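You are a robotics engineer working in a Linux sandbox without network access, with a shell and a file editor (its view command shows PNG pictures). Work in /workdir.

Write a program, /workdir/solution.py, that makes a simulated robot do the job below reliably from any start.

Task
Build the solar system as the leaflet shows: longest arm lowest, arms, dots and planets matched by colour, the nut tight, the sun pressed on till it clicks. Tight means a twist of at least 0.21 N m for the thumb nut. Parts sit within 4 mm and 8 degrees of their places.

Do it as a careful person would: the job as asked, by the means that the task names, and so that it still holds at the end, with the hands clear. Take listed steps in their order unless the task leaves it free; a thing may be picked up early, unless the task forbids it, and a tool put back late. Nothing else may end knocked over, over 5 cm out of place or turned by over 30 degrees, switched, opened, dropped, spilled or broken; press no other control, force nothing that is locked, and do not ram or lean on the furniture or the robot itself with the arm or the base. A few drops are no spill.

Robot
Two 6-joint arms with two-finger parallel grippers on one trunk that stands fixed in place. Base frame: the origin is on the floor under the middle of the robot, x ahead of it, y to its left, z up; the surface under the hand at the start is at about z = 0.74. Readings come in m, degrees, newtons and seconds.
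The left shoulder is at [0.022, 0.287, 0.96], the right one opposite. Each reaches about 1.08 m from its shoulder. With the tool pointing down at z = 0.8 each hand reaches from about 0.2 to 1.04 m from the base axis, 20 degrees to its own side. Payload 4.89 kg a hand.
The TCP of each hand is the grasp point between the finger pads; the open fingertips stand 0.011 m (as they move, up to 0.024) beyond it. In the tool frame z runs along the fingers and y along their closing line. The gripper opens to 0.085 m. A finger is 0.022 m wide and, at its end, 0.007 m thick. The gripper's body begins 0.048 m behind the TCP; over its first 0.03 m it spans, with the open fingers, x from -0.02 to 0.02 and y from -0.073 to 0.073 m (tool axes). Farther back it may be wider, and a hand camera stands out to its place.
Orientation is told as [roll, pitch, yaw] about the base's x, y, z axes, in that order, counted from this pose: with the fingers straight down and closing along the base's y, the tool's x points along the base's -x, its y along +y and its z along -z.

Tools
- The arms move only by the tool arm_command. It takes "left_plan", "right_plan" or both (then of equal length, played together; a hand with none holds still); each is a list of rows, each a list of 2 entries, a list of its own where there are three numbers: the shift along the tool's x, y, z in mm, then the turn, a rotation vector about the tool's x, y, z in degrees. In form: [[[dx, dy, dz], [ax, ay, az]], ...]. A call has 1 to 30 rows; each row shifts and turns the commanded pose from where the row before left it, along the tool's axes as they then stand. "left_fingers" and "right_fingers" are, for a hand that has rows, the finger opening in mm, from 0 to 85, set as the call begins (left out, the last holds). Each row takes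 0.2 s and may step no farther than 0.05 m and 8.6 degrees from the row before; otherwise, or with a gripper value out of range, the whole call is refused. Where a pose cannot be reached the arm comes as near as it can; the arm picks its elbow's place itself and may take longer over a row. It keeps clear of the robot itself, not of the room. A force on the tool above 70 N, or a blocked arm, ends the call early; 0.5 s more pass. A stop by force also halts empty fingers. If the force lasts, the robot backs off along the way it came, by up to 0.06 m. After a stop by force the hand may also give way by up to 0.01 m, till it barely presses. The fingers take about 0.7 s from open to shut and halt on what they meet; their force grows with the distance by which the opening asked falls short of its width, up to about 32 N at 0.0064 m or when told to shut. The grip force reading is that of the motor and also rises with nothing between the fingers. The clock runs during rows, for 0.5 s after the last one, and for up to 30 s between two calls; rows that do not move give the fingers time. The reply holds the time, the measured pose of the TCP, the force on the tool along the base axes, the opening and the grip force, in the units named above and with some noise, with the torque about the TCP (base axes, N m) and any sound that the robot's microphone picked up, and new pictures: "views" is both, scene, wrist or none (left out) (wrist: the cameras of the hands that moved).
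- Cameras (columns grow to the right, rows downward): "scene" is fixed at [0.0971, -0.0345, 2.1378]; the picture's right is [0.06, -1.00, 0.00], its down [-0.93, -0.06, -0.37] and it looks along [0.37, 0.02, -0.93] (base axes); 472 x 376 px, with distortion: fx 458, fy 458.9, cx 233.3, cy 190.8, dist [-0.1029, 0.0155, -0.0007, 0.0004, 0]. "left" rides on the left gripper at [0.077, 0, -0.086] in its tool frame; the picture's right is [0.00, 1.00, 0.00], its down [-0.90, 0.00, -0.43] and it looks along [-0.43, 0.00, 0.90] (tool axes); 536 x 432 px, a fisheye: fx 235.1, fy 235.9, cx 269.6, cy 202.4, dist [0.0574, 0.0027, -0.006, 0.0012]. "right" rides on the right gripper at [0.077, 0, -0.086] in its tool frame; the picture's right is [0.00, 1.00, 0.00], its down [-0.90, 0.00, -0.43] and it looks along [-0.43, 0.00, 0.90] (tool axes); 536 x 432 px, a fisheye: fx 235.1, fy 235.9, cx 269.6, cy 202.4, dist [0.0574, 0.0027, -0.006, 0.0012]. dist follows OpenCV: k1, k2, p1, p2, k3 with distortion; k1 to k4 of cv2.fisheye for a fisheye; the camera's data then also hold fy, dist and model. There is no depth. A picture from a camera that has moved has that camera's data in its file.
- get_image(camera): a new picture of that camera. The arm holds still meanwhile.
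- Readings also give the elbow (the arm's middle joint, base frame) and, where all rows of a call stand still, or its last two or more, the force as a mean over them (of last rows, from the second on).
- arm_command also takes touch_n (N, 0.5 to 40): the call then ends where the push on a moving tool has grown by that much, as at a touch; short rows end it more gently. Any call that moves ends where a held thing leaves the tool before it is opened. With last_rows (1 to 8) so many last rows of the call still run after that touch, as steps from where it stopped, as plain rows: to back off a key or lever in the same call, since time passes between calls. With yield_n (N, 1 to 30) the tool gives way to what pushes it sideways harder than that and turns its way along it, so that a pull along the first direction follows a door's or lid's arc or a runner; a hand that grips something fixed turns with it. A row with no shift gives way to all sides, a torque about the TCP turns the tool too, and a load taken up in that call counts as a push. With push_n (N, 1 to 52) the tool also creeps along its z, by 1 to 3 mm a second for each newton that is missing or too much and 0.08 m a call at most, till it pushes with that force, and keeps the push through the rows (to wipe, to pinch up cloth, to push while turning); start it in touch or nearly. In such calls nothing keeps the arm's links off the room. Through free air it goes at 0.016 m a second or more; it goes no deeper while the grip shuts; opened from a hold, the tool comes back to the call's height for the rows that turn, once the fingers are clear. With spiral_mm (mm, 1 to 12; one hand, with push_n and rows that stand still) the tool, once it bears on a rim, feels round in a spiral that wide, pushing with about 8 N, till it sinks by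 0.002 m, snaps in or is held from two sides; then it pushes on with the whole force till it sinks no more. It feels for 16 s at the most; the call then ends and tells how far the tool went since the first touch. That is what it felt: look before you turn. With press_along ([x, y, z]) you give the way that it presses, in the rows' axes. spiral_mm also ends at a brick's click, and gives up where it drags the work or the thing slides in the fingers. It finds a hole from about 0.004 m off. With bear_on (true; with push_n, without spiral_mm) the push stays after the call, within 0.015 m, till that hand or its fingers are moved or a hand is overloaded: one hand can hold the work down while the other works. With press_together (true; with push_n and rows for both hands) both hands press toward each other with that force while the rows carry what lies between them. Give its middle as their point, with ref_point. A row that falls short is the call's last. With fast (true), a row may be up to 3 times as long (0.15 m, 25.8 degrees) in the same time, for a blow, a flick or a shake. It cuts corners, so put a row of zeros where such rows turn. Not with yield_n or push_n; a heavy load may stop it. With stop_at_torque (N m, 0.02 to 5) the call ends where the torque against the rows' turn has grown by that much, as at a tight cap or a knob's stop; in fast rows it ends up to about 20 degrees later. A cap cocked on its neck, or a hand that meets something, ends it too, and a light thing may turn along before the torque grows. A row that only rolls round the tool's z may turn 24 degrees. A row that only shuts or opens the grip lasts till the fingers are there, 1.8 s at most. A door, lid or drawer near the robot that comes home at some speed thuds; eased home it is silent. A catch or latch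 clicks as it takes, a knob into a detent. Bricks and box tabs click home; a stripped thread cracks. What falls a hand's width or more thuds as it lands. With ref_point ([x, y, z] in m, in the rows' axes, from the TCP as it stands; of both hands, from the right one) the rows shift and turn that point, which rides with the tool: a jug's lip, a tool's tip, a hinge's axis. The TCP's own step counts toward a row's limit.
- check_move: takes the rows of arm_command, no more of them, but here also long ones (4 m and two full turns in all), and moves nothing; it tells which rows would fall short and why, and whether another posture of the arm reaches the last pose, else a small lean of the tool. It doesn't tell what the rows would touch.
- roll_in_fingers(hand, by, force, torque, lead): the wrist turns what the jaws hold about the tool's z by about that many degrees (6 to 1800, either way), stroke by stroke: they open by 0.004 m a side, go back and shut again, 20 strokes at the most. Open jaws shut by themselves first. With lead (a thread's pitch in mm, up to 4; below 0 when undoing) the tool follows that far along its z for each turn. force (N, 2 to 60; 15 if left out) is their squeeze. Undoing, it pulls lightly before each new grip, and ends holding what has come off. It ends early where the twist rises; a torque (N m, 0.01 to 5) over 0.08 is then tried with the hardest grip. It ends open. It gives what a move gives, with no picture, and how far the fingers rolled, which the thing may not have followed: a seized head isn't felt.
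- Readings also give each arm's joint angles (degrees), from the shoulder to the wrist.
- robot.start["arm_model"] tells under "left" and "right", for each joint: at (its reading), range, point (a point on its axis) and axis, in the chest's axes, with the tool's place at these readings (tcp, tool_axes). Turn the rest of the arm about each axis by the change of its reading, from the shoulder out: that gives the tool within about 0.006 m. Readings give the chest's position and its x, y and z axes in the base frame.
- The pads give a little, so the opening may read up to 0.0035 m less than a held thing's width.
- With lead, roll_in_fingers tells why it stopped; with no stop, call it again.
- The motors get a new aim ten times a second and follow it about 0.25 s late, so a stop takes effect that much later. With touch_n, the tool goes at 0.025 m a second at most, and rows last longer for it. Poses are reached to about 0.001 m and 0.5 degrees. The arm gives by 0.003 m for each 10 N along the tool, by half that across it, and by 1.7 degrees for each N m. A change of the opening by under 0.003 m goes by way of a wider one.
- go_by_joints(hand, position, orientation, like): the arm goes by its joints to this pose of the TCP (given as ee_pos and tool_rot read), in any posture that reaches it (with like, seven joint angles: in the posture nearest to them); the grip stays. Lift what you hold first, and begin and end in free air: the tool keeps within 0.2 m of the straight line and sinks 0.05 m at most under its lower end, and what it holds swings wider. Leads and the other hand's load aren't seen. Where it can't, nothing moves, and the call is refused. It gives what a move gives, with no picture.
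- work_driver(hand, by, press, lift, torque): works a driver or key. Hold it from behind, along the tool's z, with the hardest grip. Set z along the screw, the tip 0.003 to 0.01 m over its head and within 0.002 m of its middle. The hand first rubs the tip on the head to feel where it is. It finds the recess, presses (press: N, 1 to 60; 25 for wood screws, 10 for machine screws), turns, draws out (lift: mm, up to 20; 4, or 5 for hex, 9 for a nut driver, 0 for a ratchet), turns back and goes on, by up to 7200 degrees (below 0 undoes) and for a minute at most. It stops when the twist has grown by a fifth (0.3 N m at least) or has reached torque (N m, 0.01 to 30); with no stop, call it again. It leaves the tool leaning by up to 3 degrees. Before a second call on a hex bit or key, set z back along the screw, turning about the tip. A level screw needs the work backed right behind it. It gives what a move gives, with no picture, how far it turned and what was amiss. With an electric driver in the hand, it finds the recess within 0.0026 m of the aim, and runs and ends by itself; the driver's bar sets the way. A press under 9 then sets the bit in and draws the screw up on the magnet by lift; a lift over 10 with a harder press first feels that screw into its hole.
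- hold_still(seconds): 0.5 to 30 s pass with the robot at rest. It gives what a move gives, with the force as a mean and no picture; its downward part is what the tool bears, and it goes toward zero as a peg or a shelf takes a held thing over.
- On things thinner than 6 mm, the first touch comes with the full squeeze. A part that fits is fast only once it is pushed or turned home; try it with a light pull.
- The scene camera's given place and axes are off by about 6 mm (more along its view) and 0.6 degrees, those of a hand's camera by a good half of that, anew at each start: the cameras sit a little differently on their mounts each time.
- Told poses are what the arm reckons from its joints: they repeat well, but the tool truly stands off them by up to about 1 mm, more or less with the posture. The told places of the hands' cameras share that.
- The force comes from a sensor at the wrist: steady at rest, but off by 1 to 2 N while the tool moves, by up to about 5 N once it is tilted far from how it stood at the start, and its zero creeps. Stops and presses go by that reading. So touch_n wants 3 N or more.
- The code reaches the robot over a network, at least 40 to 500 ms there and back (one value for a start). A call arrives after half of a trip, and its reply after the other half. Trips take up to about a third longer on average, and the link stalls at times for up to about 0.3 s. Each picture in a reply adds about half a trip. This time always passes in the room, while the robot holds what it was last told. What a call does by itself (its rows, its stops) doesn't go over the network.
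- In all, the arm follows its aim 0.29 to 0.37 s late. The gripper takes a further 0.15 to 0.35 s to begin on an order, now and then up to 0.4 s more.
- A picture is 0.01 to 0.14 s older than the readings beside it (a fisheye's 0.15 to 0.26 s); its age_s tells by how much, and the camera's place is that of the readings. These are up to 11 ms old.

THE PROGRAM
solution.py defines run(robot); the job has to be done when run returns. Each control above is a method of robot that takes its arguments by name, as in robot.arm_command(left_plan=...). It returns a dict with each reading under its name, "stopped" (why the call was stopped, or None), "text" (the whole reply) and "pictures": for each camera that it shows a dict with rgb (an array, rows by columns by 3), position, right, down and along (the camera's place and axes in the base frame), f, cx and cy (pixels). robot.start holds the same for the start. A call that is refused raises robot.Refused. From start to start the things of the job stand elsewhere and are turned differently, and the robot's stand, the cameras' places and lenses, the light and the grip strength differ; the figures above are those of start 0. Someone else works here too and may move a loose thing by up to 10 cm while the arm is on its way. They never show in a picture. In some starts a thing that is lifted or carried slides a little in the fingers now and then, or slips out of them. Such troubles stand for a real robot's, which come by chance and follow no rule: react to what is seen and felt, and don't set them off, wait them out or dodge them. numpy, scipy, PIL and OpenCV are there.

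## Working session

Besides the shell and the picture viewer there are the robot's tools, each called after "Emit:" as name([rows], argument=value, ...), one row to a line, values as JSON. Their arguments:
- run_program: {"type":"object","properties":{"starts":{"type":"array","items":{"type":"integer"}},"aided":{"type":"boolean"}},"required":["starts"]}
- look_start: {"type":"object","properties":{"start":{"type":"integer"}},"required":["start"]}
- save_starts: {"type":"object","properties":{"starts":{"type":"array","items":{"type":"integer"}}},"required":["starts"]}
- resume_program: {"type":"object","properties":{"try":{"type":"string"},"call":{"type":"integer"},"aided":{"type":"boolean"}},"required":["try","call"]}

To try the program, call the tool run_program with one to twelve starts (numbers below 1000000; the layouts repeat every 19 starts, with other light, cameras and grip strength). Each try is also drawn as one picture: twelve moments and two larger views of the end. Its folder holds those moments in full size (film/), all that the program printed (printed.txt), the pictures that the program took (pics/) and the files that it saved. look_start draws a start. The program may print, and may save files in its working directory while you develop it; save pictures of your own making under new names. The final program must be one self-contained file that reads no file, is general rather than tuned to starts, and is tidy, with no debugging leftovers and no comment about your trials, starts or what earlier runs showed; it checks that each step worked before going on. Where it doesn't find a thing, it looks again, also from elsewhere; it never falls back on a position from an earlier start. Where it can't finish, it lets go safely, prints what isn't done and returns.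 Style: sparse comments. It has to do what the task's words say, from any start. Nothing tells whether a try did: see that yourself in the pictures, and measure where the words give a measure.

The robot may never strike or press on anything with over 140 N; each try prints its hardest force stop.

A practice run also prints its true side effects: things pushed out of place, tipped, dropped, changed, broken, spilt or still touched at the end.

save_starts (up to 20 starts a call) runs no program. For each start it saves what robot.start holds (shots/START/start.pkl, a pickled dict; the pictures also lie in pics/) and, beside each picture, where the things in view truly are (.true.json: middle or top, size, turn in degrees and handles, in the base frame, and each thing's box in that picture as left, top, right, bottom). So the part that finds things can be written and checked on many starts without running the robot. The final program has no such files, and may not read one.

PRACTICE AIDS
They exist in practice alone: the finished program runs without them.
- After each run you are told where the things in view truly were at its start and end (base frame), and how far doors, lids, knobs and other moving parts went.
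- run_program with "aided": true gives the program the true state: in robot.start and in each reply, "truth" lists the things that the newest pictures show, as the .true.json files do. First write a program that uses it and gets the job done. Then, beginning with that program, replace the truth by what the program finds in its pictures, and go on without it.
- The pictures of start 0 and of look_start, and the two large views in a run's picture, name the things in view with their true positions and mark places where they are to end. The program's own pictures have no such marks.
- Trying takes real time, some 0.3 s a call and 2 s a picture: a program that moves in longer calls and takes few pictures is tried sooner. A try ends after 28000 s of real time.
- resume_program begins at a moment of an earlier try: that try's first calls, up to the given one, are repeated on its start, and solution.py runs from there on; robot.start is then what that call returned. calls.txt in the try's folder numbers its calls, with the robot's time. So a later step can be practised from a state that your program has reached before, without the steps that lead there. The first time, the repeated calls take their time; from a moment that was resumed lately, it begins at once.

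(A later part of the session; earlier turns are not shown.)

View /workdir/tmp/a.png

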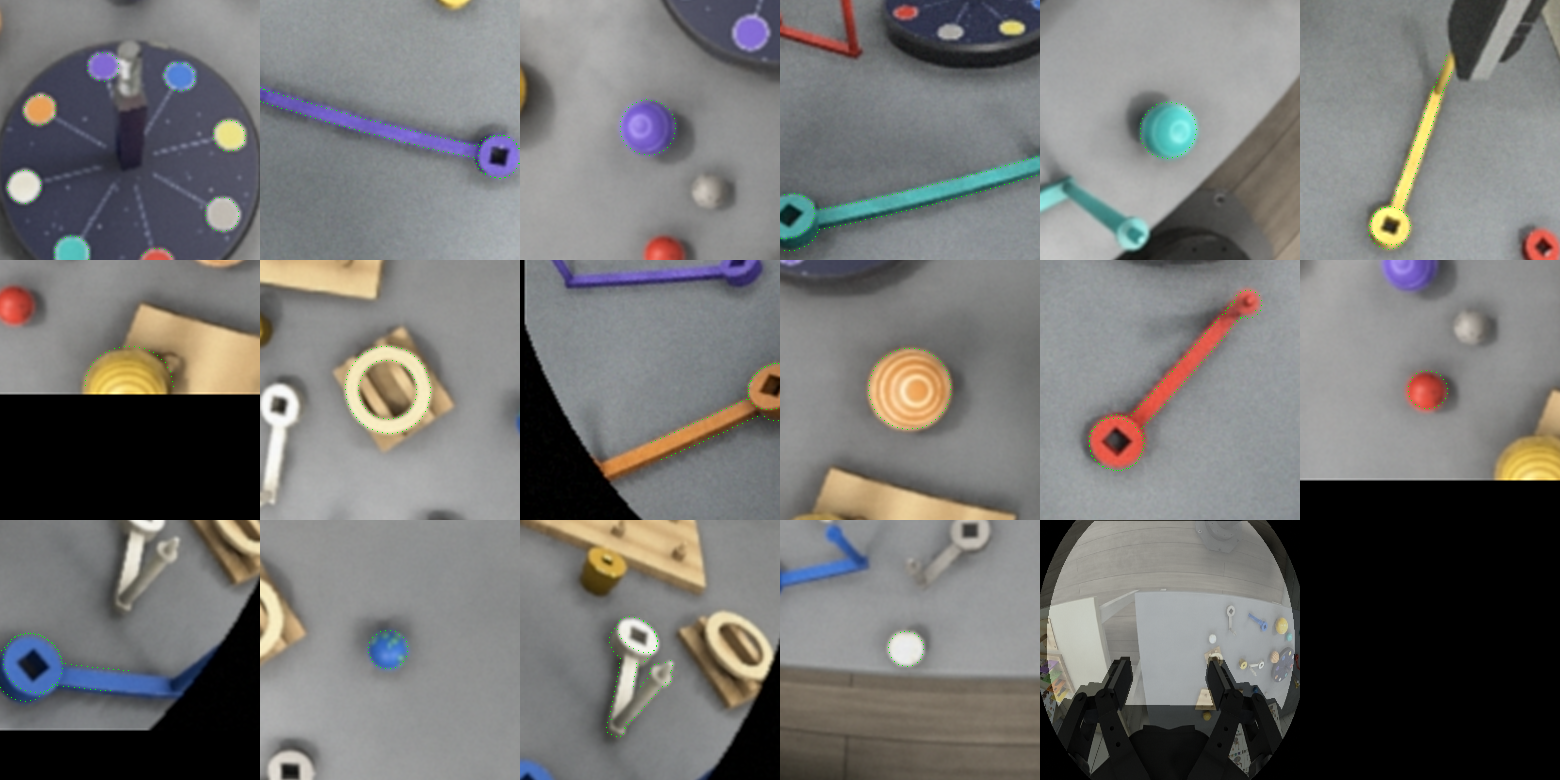

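```bash
cd /workdir && ls -la . src dev tmp runs
```

```text
.:
total 48
drwxr-xr-x  9 agent agent 4096 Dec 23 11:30 .
drwxr-xr-x 22 root  root  4096 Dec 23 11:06 ..
drwxr-xr-x  2 agent agent 4096 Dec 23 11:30 dev
drwxr-xr-x  2 agent agent 4096 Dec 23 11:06 pics
drwxr-xr-x 14 agent agent 4096 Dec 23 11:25 runs
drwxr-xr-x 24 agent agent 4096 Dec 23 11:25 shots
-rw-r--r--  1 agent agent 8158 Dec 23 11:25 solution.py
drwxr-xr-x  2 agent agent 4096 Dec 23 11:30 src
drwxr-xr-x  3 agent agent 4096 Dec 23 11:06 start0
drwxr-xr-x  2 agent agent 4096 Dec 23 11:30 tmp

dev:
total 56
drwxr-xr-x 2 agent agent  4096 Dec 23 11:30 .
drwxr-xr-x 9 agent agent  4096 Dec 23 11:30 ..
-rw-r--r-- 1 agent agent   485 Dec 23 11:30 build.py
-rw-r--r-- 1 agent agent  3061 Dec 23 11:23 cal0.py
-rw-r--r-- 1 agent agent  2453 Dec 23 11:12 lib0.py
-rw-r--r-- 1 agent agent  3627 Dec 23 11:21 lib1.py
-rw-r--r-- 1 agent agent   946 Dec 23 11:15 mont.py
-rw-r--r-- 1 agent agent 22048 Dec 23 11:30 sol.py
-rw-r--r-- 1 agent agent  1191 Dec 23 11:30 vt.py

runs:
total 56
drwxr-xr-x 14 agent agent 4096 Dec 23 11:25 .
drwxr-xr-x  9 agent agent 4096 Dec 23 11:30 ..
drwxr-xr-x  3 agent agent 4096 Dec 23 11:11 002_start1
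drwxr-xr-x  4 agent agent 4096 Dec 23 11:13 003_start0
drwxr-xr-x  4 agent agent 4096 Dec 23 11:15 004_start0
drwxr-xr-x  4 agent agent 4096 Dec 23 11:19 005_start0
drwxr-xr-x  4 agent agent 4096 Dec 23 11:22 006_start0
drwxr-xr-x  4 agent agent 4096 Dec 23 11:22 006_start13
drwxr-xr-x  4 agent agent 4096 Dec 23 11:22 006_start3
drwxr-xr-x  4 agent agent 4096 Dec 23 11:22 006_start7
drwxr-xr-x  4 agent agent 4096 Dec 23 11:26 008_start0
drwxr-xr-x  4 agent agent 4096 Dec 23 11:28 008_start19
drwxr-xr-x  4 agent agent 4096 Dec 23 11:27 008_start38
drwxr-xr-x  4 agent agent 4096 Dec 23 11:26 008_start57

src:
total 32
drwxr-xr-x 2 agent agent  4096 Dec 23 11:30 .
drwxr-xr-x 9 agent agent  4096 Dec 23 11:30 ..
-rw-r--r-- 1 agent agent  9768 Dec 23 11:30 a_parts.py
-rw-r--r-- 1 agent agent 12278 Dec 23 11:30 b_vision.py

tmp:
total 83068
drwxr-xr-x 2 agent agent     4096 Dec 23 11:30 .
drwxr-xr-x 9 agent agent     4096 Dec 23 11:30 ..
-rw-r--r-- 1 agent agent 62535779 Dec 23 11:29 W0.pkl
-rw-r--r-- 1 agent agent  1230948 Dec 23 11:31 a.png
-rw-r--r-- 1 agent agent  2090704 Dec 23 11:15 b.png
-rw-r--r-- 1 agent agent      708 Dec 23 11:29 leaf.py
-rw-r--r-- 1 agent agent  2042032 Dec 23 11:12 left0.png
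-rw-r--r-- 1 agent agent  2004496 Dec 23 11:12 left1.png
-rw-r--r-- 1 agent agent  2115386 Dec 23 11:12 left2.png
-rw-r--r-- 1 agent agent   726618 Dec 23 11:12 left3.png
-rw-r--r-- 1 agent agent      461 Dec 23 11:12 m.py
-rw-r--r-- 1 agent agent      926 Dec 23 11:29 mos.py
-rw-r--r-- 1 agent agent     1689 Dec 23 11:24 rect.py
-rw-r--r-- 1 agent agent  2070507 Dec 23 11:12 right0.png
-rw-r--r-- 1 agent agent  1991862 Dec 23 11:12 right1.png
-rw-r--r-- 1 agent agent  1976697 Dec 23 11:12 right2.png
-rw-r--r-- 1 agent agent   672423 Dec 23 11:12 right3.png
-rw-r--r-- 1 agent agent  1698848 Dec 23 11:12 scene0.png
-rw-r--r-- 1 agent agent  1599764 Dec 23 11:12 scene1.png
-rw-r--r-- 1 agent agent  1699463 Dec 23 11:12 scene2.png
-rw-r--r-- 1 agent agent   540724 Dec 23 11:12 scene3.png
-rw-r--r-- 1 agent agent     1691 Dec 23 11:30 t1.py
-rw-r--r-- 1 agent agent      439 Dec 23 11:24 tri.py
```

```bash
cd /workdir && cat src/a_parts.py
```

```text
"""Builds the solar system model: arms, thumb nut, planets, Saturn's ring and the sun.

The parts are found by fitting their outlines to the pictures of the hand cameras. Grips and paths are
chosen against a model of the grippers and of everything seen. Poses are 4 x 4 matrices, in metres.
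"""
import functools
import itertools
import math

import cv2
import numpy as np
from scipy.optimize import least_squares, linear_sum_assignment
from scipy.spatial.transform import Rotation

MM = 0.001
TABLE = 0.74
X, Y, Z = np.eye(3)

BASE_TOP, POST_TOP, DOT_CIRCLE = 22 * MM, 157 * MM, 65 * MM
HUB_WIDTH, HUB_HEIGHT, PIN_LENGTH = 30 * MM, 12 * MM, 9 * MM
NUT_HEIGHT = 20 * MM

# Colour: distance from hub to pin, height of the pin's tip (mm). Longest first.
ARMS = {'purple': (172, 132), 'teal': (154, 120), 'yellow': (136, 108), 'orange': (118, 96),
        'red': (100, 84), 'blue': (84, 71), 'white': (68, 59), 'grey': (52, 46)}
# Name: colour, diameter, height when it stands on the flat round its hole (mm). In the leaflet's order.
BALLS = {'mars': ('red', 21.6, 20.4), 'earth': ('blue', 25.8, 24.3), 'venus': ('white', 24.8, 23.4),
         'mercury': ('grey', 18.6, 17.5), 'neptune': ('purple', 31.4, 29.6), 'uranus': ('teal', 32.4, 30.6),
         'saturn': ('yellow', 38.4, 36.2), 'jupiter': ('banded', 44.0, 41.6), 'sun': ('yellow', 54.0, 51.0)}
# Colour: hue, its tolerance (degrees), least saturation.
HUES = {'purple': (255, 16, 0.3), 'teal': (176, 18, 0.3), 'yellow': (47, 10, 0.42), 'orange': (26, 10, 0.45),
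        'red': (3, 12, 0.4), 'blue': (216, 14, 0.42), 'banded': (30, 14, 0.2), 'wood': (37, 12, 0.18)}


class Trouble(Exception):
    """A step did not work and may be tried again."""


# ---------------------------------------------------------------- geometry

def unit(v):
    return v / (np.linalg.norm(v, axis=-1, keepdims=True) + 1e-12)


def heading(degrees):
    return np.array([math.cos(math.radians(degrees)), math.sin(math.radians(degrees)), 0.0])


def bearing(v):
    return math.degrees(math.atan2(v[1], v[0]))


def angle(a, b):
    return math.degrees(math.acos(max(-1.0, min(1.0, unit(a) @ unit(b)))))


def cross(a, b):
    return np.array([a[1] * b[2] - a[2] * b[1], a[2] * b[0] - a[0] * b[2], a[0] * b[1] - a[1] * b[0]])


def turn(axis, degrees):
    return cv2.Rodrigues(unit(axis) * math.radians(degrees))[0]


def swing(a, b):
    """The shortest rotation that takes direction a to b."""
    axis = cross(a, b)
    return turn(axis if axis @ axis > 1e-12 else cross(a, X + 2 * Y), angle(a, b))


def rotvec(rotation):
    return Rotation.from_matrix(rotation).as_rotvec(degrees=True)


def frame(position, rotation=np.eye(3)):
    pose = np.eye(4)
    pose[:3, :3], pose[:3, 3] = rotation, position
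    return pose


def inverse(pose):
    return frame(-pose[:3, :3].T @ pose[:3, 3], pose[:3, :3].T)


def carry(pose, points):
    return points @ pose[:3, :3].T + pose[:3, 3]


def shifted(pose, shift):
    return frame(pose[:3, 3] + shift, pose[:3, :3])


def nudged(pose, change):
    """The pose shifted by change[:3] (mm) and turned about its origin by change[3:] (degrees)."""
    return frame(pose[:3, 3] + change[:3] * MM, turn(change[3:], np.linalg.norm(change[3:])) @ pose[:3, :3])


def apart(a, b):
    """Distance and angle between two poses."""
    cosine = (np.sum(a[:3, :3] * b[:3, :3]) - 1) / 2
    return np.linalg.norm(a[:3, 3] - b[:3, 3]), math.degrees(math.acos(max(-1.0, min(1.0, cosine))))


def pointing(yaw, pitch=0.0):
    """Tool axes with the fingers down; a positive pitch leans the hand towards yaw and lifts its camera."""
    return turn(Z, yaw) @ turn(Y, pitch + 180)


def ramp(value, low, high):
    return np.clip((value - low) / (high - low), 0, 1)


# ---------------------------------------------------------------- shapes (given in mm)

def circle(radius, z, x=0.0, y=0.0, count=48):
    a = np.arange(count) * 2 * np.pi / count
    return np.c_[x + radius * np.cos(a), y + radius * np.sin(a), np.full(count, z)]


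def drum(radius, bottom, top, x=0.0):
    return np.vstack([circle(radius, bottom, x), circle(radius, top, x)])


def grid(xs, ys, zs):
    return np.array(list(itertools.product(xs, ys, zs)), float)


def span(low, high, step):
    return np.linspace(low, high, math.ceil(abs(high - low) / step) + 1)


def beads(points, radius):
    return np.c_[points, np.full(len(points), radius)]


def carry_beads(pose, balls):
    return np.c_[carry(pose, balls[:, :3]), balls[:, 3]]


class Thing:
    """A thing on the table.

    Its bodies (convex point sets, and a sphere if it has a radius) make its outline, rims are edges on its
    upper faces, with the material on their left, and its bulk is a set of spheres that fills it.
    """

    def __init__(self, name, kind, colour, bodies, rims, bulk, radius=0.0, foot=0.0):
        self.name, self.kind, self.colour = name, kind, colour
        self.bodies = [b * MM for b in bodies]
        self.rims = [r * MM for r in rims]
        self.bulk = np.vstack(bulk) * MM
        self.radius, self.foot = radius * MM, foot * MM
        self.pose = None
        self.seat = None
        self.axis_known = kind != 'ball'
        self.mounted = False

    @property
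    def position(self):
        return self.pose[:3, 3]

    @property
    def axis(self):
        return self.pose[:3, 2]

    def beads(self, pose=None):
        return carry_beads(self.pose if pose is None else pose, self.bulk)

    def lowest(self, pose):
        """Height of its lowest point in this pose."""
        heights = [carry(pose, body)[:, 2].min() for body in self.bodies]
        if self.radius:
            flat = math.degrees(math.acos(self.foot / self.radius))
            lean = max(0.0, flat - angle(pose[:3, 2], Z))
            heights.append(pose[2, 3] - self.radius * math.cos(math.radians(lean)))
        return min(heights)


def make_arm(colour):
    reach, tip = ARMS[colour]
    seat = tip - PIN_LENGTH / MM
    bodies = [drum(15, 0, 12), grid((13, reach + 5), (-4.5, 4.5), (0, 6)), drum(4.5, 5, seat - 1, reach),
              drum(6.2, seat - 2, seat, reach), np.vstack([drum(2.6, seat, tip - 4, reach), circle(1, tip, reach)])]
    bulk = [beads(circle(9, 6, count=12), 6), beads(grid(span(17, reach, 4), [0], [3]), 4.5),
            beads(grid([reach], [0], span(7, seat, 4)), 4.5), [[reach, 0, seat - 1, 6.2], [reach, 0, tip - 3, 3]]]
    arm = Thing(colour + ' arm', 'arm', colour, bodies, [circle(15, 12)], bulk)
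    arm.seat = np.array([reach, 0, seat]) * MM
    return arm


def make_ball(name):
    colour, diameter, height = BALLS[name]
    radius = diameter / 2
    bodies, bulk = [], [[[0, 0, 0, radius]]]
    if name == 'saturn':
        bodies.append(drum(22.5, -4, -2))
        bulk.append(beads(circle(20.5, -3, count=24), 2))
    return Thing(name, 'ball', colour, bodies, [], bulk, radius, height - radius)


def make_things():
    disc = [circle(r, 11, count=int(r * 0.7)) for r in span(10, 73, 9)]
    post = [beads(grid([0], [0], span(26, 118, 5)), 8.5), beads(grid([0], [0], span(124, 154, 3)), 4.5)]
    dots = [circle(10.3, 22, *heading(45 * k)[:2] * DOT_CIRCLE / MM) for k in range(8)]
    pegs = grid((-87, -29, 29, 87), (-29, 29), [0])
    sheet = turn(Y, 30).T
    things = [
        Thing('base', 'base', 'any', [], dots, [beads(np.vstack(disc), 11)] + post),
        Thing('leaflet', 'leaflet', 'white', [grid((0, 2), (-210, 210), (2, 299)) @ sheet], [],
              [beads(grid([8], span(-204, 204, 14), span(6, 294, 14)) @ sheet, 10)]),
        Thing('board', 'board', 'wood', [grid((-110, 110), (-54, 54), (0, 10))], [],
              [beads(grid(span(-106, 106, 7), span(-50, 50, 7), [5]), 5.5), beads(pegs + 13 * Z, 5.5),
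               beads(pegs + 22 * Z, 3)]),
        *map(make_arm, ARMS),
        Thing('ring', 'ring', 'wood', [], [circle(29, 2), circle(19.8, 2)[::-1]],
              [beads(circle(27, 0), 2), beads(circle(22, 0, count=36), 2)], foot=2),
        Thing('stand', 'stand', 'wood', [grid((-30, 30), (-33, 33), (0, 4))], [],
              [beads(grid(span(-27, 27, 6), span(-30, 30, 6), [1]), 4),
               beads(grid((-12, 12), span(-27, 27, 4), [11]), 4)]),
        *map(make_ball, reversed(BALLS)),
        Thing('nut', 'nut', 'yellow', [drum(15, 0, 10), drum(13, -10, 0)], [circle(15, 10), circle(4.5, 10)[::-1]],
              [beads(circle(10, 5, count=12), 5), beads(circle(8, -5, count=10), 5)], foot=10)]
    return {thing.name: thing for thing in things}


def fingertip(width):
    """How far the fingertips stand beyond the TCP at this opening."""
    return math.sqrt(0.0575 ** 2 - (width / 2 - 0.0057) ** 2) - 0.033


@functools.lru_cache(maxsize=None)
def gripper_boxes(width_mm):
    """Gripper and camera as boxes in the tool frame: their low corners and their high corners."""
    half, tip = width_mm / 2, fingertip(width_mm * MM) / MM
    finger = [(-11, half, tip - 38, 11, half + 7, tip), (-11, half + 7, tip - 42, 11, half + 13, tip - 5),
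              (-14, half - 1, tip - 60, 14, half + 22, tip - 38), (-14, half + 20, tip - 62, 14, 50 + half / 2, tip - 42),
              (-19, half / 2, -84, 19, 73, tip - 60)]
    boxes = finger + [(x0, -y1, z0, x1, -y0, z1) for x0, y0, z0, x1, y1, z1 in finger]
    boxes += [(-20, -42, -104, 20, 42, -48), (-38, -38, -170, 38, 38, -102), (-57, -21, -121, -31, 21, -83),
              (36, -8, -126, 68, 8, -103), (62, -15, -116, 97, 15, -85)]
    boxes = np.array(boxes) * MM
    return boxes[:, :3], boxes[:, 3:]


def gap(a, b):
    """Least distance between two sets of spheres."""
    if not len(a) or not len(b):
        return 1.0
    squares = (a[:, :3] ** 2).sum(1)[:, None] + (b[:, :3] ** 2).sum(1) - 2 * a[:, :3] @ b[:, :3].T
    return (np.sqrt(np.maximum(squares, 0)) - a[:, 3:] - b[:, 3]).min()
```

```bash
cd /workdir && cat src/b_vision.py
```

```text
# ---------------------------------------------------------------- pictures

CAMERA = frame((0.077, 0, -0.086), turn(Y, -25.5) @ turn(Z, 90))


class Camera:
    """What is learnt about a hand's camera: its place on the tool and its colour cast."""

    def __init__(self):
        self.mount = CAMERA
        self.casts = []


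class View:
    """A picture of a hand camera, with the table's colour scaled to (1, 1, 1)."""

    def __init__(self, camera, picture, position, width):
        self.camera, self.width = camera, width
        self.focus, self.centre = np.array([picture['f'], picture['fy']]), np.array([picture['cx'], picture['cy']])
        self.distortion = np.r_[np.asarray(picture['dist'])[::-1], 1]
        axes = Rotation.from_matrix(np.c_[picture['right'], picture['down'], picture['along']]).as_matrix()
        self.tool = frame(position, axes @ CAMERA[:3, :3].T)
        self.rgb = np.ascontiguousarray(picture['rgb'], np.uint8)
        self.clear = self._clear_pixels()
        self.gain = (1 / self._table_colour()).astype(np.float32)

    @property
    def eye(self):
        return carry(self.tool, self.camera.mount[:3, 3])

    def project(self, points):
        pose = self.tool @ self.camera.mount
        local = (points - pose[:3, 3]) @ pose[:3, :3]
        off_axis = np.hypot(local[..., 0], local[..., 1]) + 1e-12
        theta = np.minimum(np.arctan2(off_axis, local[..., 2]), 1.6)
        scale = theta * np.polyval(self.distortion, theta ** 2) / off_axis
        return local[..., :2] * scale[..., None] * self.focus + self.centre

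    def lookup(self, image, pixels):
        columns = np.clip(pixels[..., 0] + 0.5, 0, image.shape[1] - 1).astype(np.int32)
        rows = np.clip(pixels[..., 1] + 0.5, 0, image.shape[0] - 1).astype(np.int32)
        return np.take(image.reshape(-1, *image.shape[2:]), rows * image.shape[1] + columns, axis=0)

    def shows(self, points):
        return self.lookup(self.clear, self.project(points)) > 0

    def _clear_pixels(self):
        """Pixels inside the lens's circle that the gripper does not cover."""
        clear = np.zeros(self.rgb.shape[:2], np.uint8)
        cv2.circle(clear, tuple(self.centre.astype(int)), int(self.focus[0] * 1.1), 1, -1)
        for low, high in list(zip(*gripper_boxes(round(self.width / MM))))[:11]:
            corners = self.project(carry(self.tool, grid(*np.linspace(low, high, 3).T)))
            cv2.fillConvexPoly(clear, cv2.convexHull(np.round(corners).astype(np.int32)), 0)
        return cv2.erode(clear, np.ones((5, 5), np.uint8), borderValue=0)

    def _table_colour(self):
        spots = grid(span(0.5, 0.86, 0.012), span(-0.54, 0.54, 0.012), [TABLE])
        steep = self.eye[2] - TABLE > 0.6 * np.linalg.norm(spots[:, :2] - self.eye[:2], axis=1)
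        colours = self.lookup(self.rgb, self.project(spots[self.shows(spots) & steep])) + 1.0
        casts = self.camera.casts
        if len(casts) < 4 and len(colours) > 500:
            casts.append(np.median(colours / colours.mean(1, keepdims=True), axis=0))
        cast = np.mean(casts, axis=0) if casts else np.ones(3)
        colours /= cast
        plain = colours[np.ptp(colours, axis=1) < 0.12 * colours.max(1)]
        return cast * (np.clip(np.median(plain), 60, 200) if len(plain) > 40 else 120)


def colours_of(view):
    return cv2.GaussianBlur(view.rgb * view.gain, (0, 0), 0.6)


def likeness(colours, name):
    """How well colours match a named colour, from 0 to 1."""
    colours = np.ascontiguousarray(colours, np.float32)
    if name == 'any':
        return np.ones(colours.shape[:-1], np.float32)
    hsv = cv2.cvtColor(colours.reshape(1, -1, 3), cv2.COLOR_RGB2HSV).reshape(colours.shape)
    hue, saturation, value = hsv[..., 0], hsv[..., 1], hsv[..., 2]
    if name == 'white':
        return ramp(saturation, 0.32, 0.22) * ramp(value, 0.6, 1.1)
    if name == 'grey':
        return ramp(saturation, 0.26, 0.16) * ramp(value, 0.2, 0.4)
    middle, tolerance, least = HUES[name]
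    off = np.abs((hue - middle + 180) % 360 - 180)
    return ramp(off, tolerance + 6, tolerance - 2) * ramp(saturation, least * 0.6, least) * ramp(value, 0.1, 0.2)


# ---------------------------------------------------------------- fitting outlines

def contours(thing, pose, eye):
    """The closed outline of each body as seen from the eye."""
    found = []
    for body in thing.bodies:
        points = carry(pose, body)
        local = (points - eye) @ swing(Z, unit(points - eye).mean(0))
        flat = (local[:, :2] / np.maximum(local[:, 2:], 0.01)).astype(np.float32)
        found.append(points[cv2.convexHull(flat, clockwise=True, returnPoints=False)[:, 0]])
    if thing.radius:
        towards = eye - pose[:3, 3]
        depth = thing.radius * min(0.9, thing.radius / np.linalg.norm(towards))
        rim = circle(math.sqrt(thing.radius ** 2 - depth ** 2), depth, count=64)
        found.append(carry(frame(pose[:3, 3], swing(Z, towards)), rim))
    return found


def hidden(points, eye, blockers):
    """Which points lie behind one of the spheres."""
    rays, offsets = points - eye, blockers[:, :3] - eye
    lengths, ranges = np.linalg.norm(rays, axis=1), np.linalg.norm(offsets, axis=1)
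    rays = rays / lengths[:, None]
    middle = unit(rays.mean(0))
    cone = np.arccos(np.clip((rays @ middle).min(), -1, 1)) + blockers[:, 3] / ranges * 1.2
    near = (offsets @ middle > ranges * np.cos(np.minimum(cone, 3))) & (ranges < lengths.max())
    along = rays @ offsets[near].T
    return ((ranges[near] ** 2 - along ** 2 < blockers[near, 3] ** 2) & (along < lengths[:, None] - 4 * MM)).any(1)


def edge_points(thing, pose, view, blockers):
    """Points on the visible edges of a thing, their outward normals in the picture and the share that shows."""
    eye = view.eye
    outlines = contours(thing, pose, eye)
    rims = [carry(pose, rim) for rim in thing.rims]
    rims = [rim for rim in rims if unit(eye - rim[0]) @ pose[:3, 2] > 0.2]
    cover = np.zeros_like(view.clear)
    points, normals, outer = [], [], []
    for index, loop in enumerate(outlines + rims):
        loop = np.vstack([loop, loop[:1]])
        length = np.r_[0, np.cumsum(np.linalg.norm(np.diff(view.project(loop), axis=0), axis=1))]
        count = int(np.clip(length[-1] / 2.5, 8, 120))
        at = (np.arange(count) + 0.5) * length[-1] / count + np.array([[0], [-0.6], [0.6]])
        spots = np.stack([np.interp(at % length[-1], length, column) for column in loop.T], -1)
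        pixels = view.project(spots)
        points.append(spots[0])
        normals.append(unit(pixels[2] - pixels[1]) @ [[0, 1], [-1, 0]])
        outer.append(np.full(count, index < len(outlines)))
        if index < len(outlines):
            cv2.fillPoly(cover, [np.round(pixels[0] * 8).astype(np.int32)], 1, shift=3)
    if not points:
        return np.zeros((0, 3)), np.zeros((0, 2))
    points, normals, outer = np.vstack(points), np.vstack(normals), np.concatenate(outer)
    pixels = view.project(points)
    keep = (view.lookup(view.clear, pixels) > 0) & ~(outer & (view.lookup(cover, pixels + 2 * normals) > 0))
    if thing.radius and thing.axis_known:
        keep &= (points - pose[:3, 3]) @ pose[:3, 2] > -thing.foot
    if keep.any() and len(blockers):
        keep[keep] = ~hidden(points[keep], eye, blockers)
    return points[keep], normals[keep]


def pixel_motion(view, points, pose, freedom):
    """Where the points lie in the picture, and how they move for each row of freedom."""
    arms = points - pose[:3, 3]
    moves = freedom[:, None, :3] * MM + np.cross(np.radians(freedom[:, None, 3:]), arms)
    pixels = view.project(points)
    return pixels, (view.project(points + 0.01 * moves) - pixels) * 100


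def contrast(a, b):
    return np.abs(a - b) @ np.ones(3, np.float32) / ((a + b) @ np.ones(3, np.float32) + 0.6)


def find_edges(view, pixels, normals, colour, reach):
    """For each point, how far along its normal the best edge lies (pixels) and how good it is."""
    steps = np.arange(-reach - 2.5, reach + 2.6, 0.5)
    along = normals[:, ::-1] * [1, -1]
    lines = pixels[:, None] + normals[:, None] * steps[:, None]
    profile = sum(cv2.remap(colours_of(view), (lines + side * along[:, None]).astype(np.float32), None,
                            cv2.INTER_LINEAR) for side in (-1, 0, 1)) / 3
    slope = np.linalg.norm(profile[:, 6:-2] - profile[:, 2:-6], axis=2)
    before, here, after = slope[:, :-2], slope[:, 1:-1], slope[:, 2:]
    strength = contrast(profile[:, 7:-3], profile[:, 3:-7])
    quality = strength / (strength + 0.03) * likeness(profile[:, :-10], colour) * ((here >= before) & (here > after))
    rows, best = np.arange(len(pixels)), (quality * np.exp(-0.5 * (steps[5:-5] / reach) ** 2)).argmax(1)
    before, here, after = before[rows, best], here[rows, best], after[rows, best]
    fraction = np.clip(0.5 * (after - before) / (2 * here - before - after + 1e-9), -0.5, 0.5)
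    return steps[5:-5][best] + 0.5 * fraction, quality[rows, best]


def search(thing, pose, views, freedom, blockers):
    """The pose, within about twice the freedom, whose outline best follows colour changes."""
    seen = []
    for view in views:
        points, normals = edge_points(thing, pose, view, blockers)
        if len(points) >= 6:
            every = slice(None, None, max(1, len(points) * len(views) // 160))
            image = colours_of(view)
            seen.append((view, image, normals[every], *pixel_motion(view, points[every], pose, freedom)))
    random = np.random.default_rng(0)
    best = np.zeros((1, len(freedom)))
    for spread, count in ((1.0, 900), (0.35, 400), (0.12, 200)):
        tries = np.vstack([best, best[random.integers(len(best), size=count)]
                           + spread * random.standard_normal((count, len(freedom)))])
        score = np.zeros(len(tries))
        for view, image, normals, pixels, motion in seen:
            moved = pixels + np.tensordot(tries, motion, 1)
            inside, outside = view.lookup(image, moved - 2 * normals), view.lookup(image, moved + 2 * normals)
            strength = contrast(inside, outside)
            score += (strength / (strength + 0.08) * likeness(inside, thing.colour)).sum(1)
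        best = tries[np.argsort(-score * np.exp(-0.01 * (tries ** 2).sum(1)))[:8]]
    return nudged(pose, best[0] @ freedom)


def fit(thing, pose, views, freedom, blockers=(), rough=False):
    """Fits a thing's edges to the pictures. Returns the pose and the share of the edges that are found there.

    Each row of freedom is a likely change of the pose, as for nudged.
    """
    if rough:
        pose = search(thing, pose, views, freedom, blockers)
    total, share = np.zeros(len(freedom) + 1), 0.0
    for reach in (4, 2.5, 1.5):
        slopes, offsets, qualities = [], [], []
        for view in views:
            points, normals = edge_points(thing, pose, view, blockers)
            if len(points) >= 6:
                pixels, motion = pixel_motion(view, points, pose, freedom)
                offset, quality = find_edges(view, pixels, normals, thing.colour, reach)
                # The last column lets blur make the whole outline look a little fatter or thinner.
                slopes.append(np.c_[(motion * normals).sum(2).T, np.full(len(points), 0.15)])
                offsets.append(offset)
                qualities.append(quality)
        if not slopes:
            return pose, 0.0
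        slopes, offsets, qualities = np.vstack(slopes), np.concatenate(offsets), np.concatenate(qualities)
        total[-1], misses = 0, offsets
        for scale in np.geomspace(reach, 0.2 * reach, 6):
            weighted = slopes.T * qualities ** 2 / (1 + (misses / scale) ** 2) ** 2 * 4
            step = np.linalg.solve(weighted @ slopes + np.eye(len(total)), weighted @ offsets - total)
            misses = offsets - slopes @ step
        total += step
        pose = nudged(pose, step[:-1] @ freedom)
        share = np.mean(ramp(qualities, 0.15, 0.4) * ramp(np.abs(misses), 1.3, 0.7))
    return pose, share


def loose(shift, rise, lean=0.0, spin=0.0):
    """Freedom to move sideways and up (mm), and to lean and to spin (degrees)."""
    rows = np.diag([shift, shift, rise, lean, lean, spin]).astype(float)
    return rows[rows.any(1)]
```

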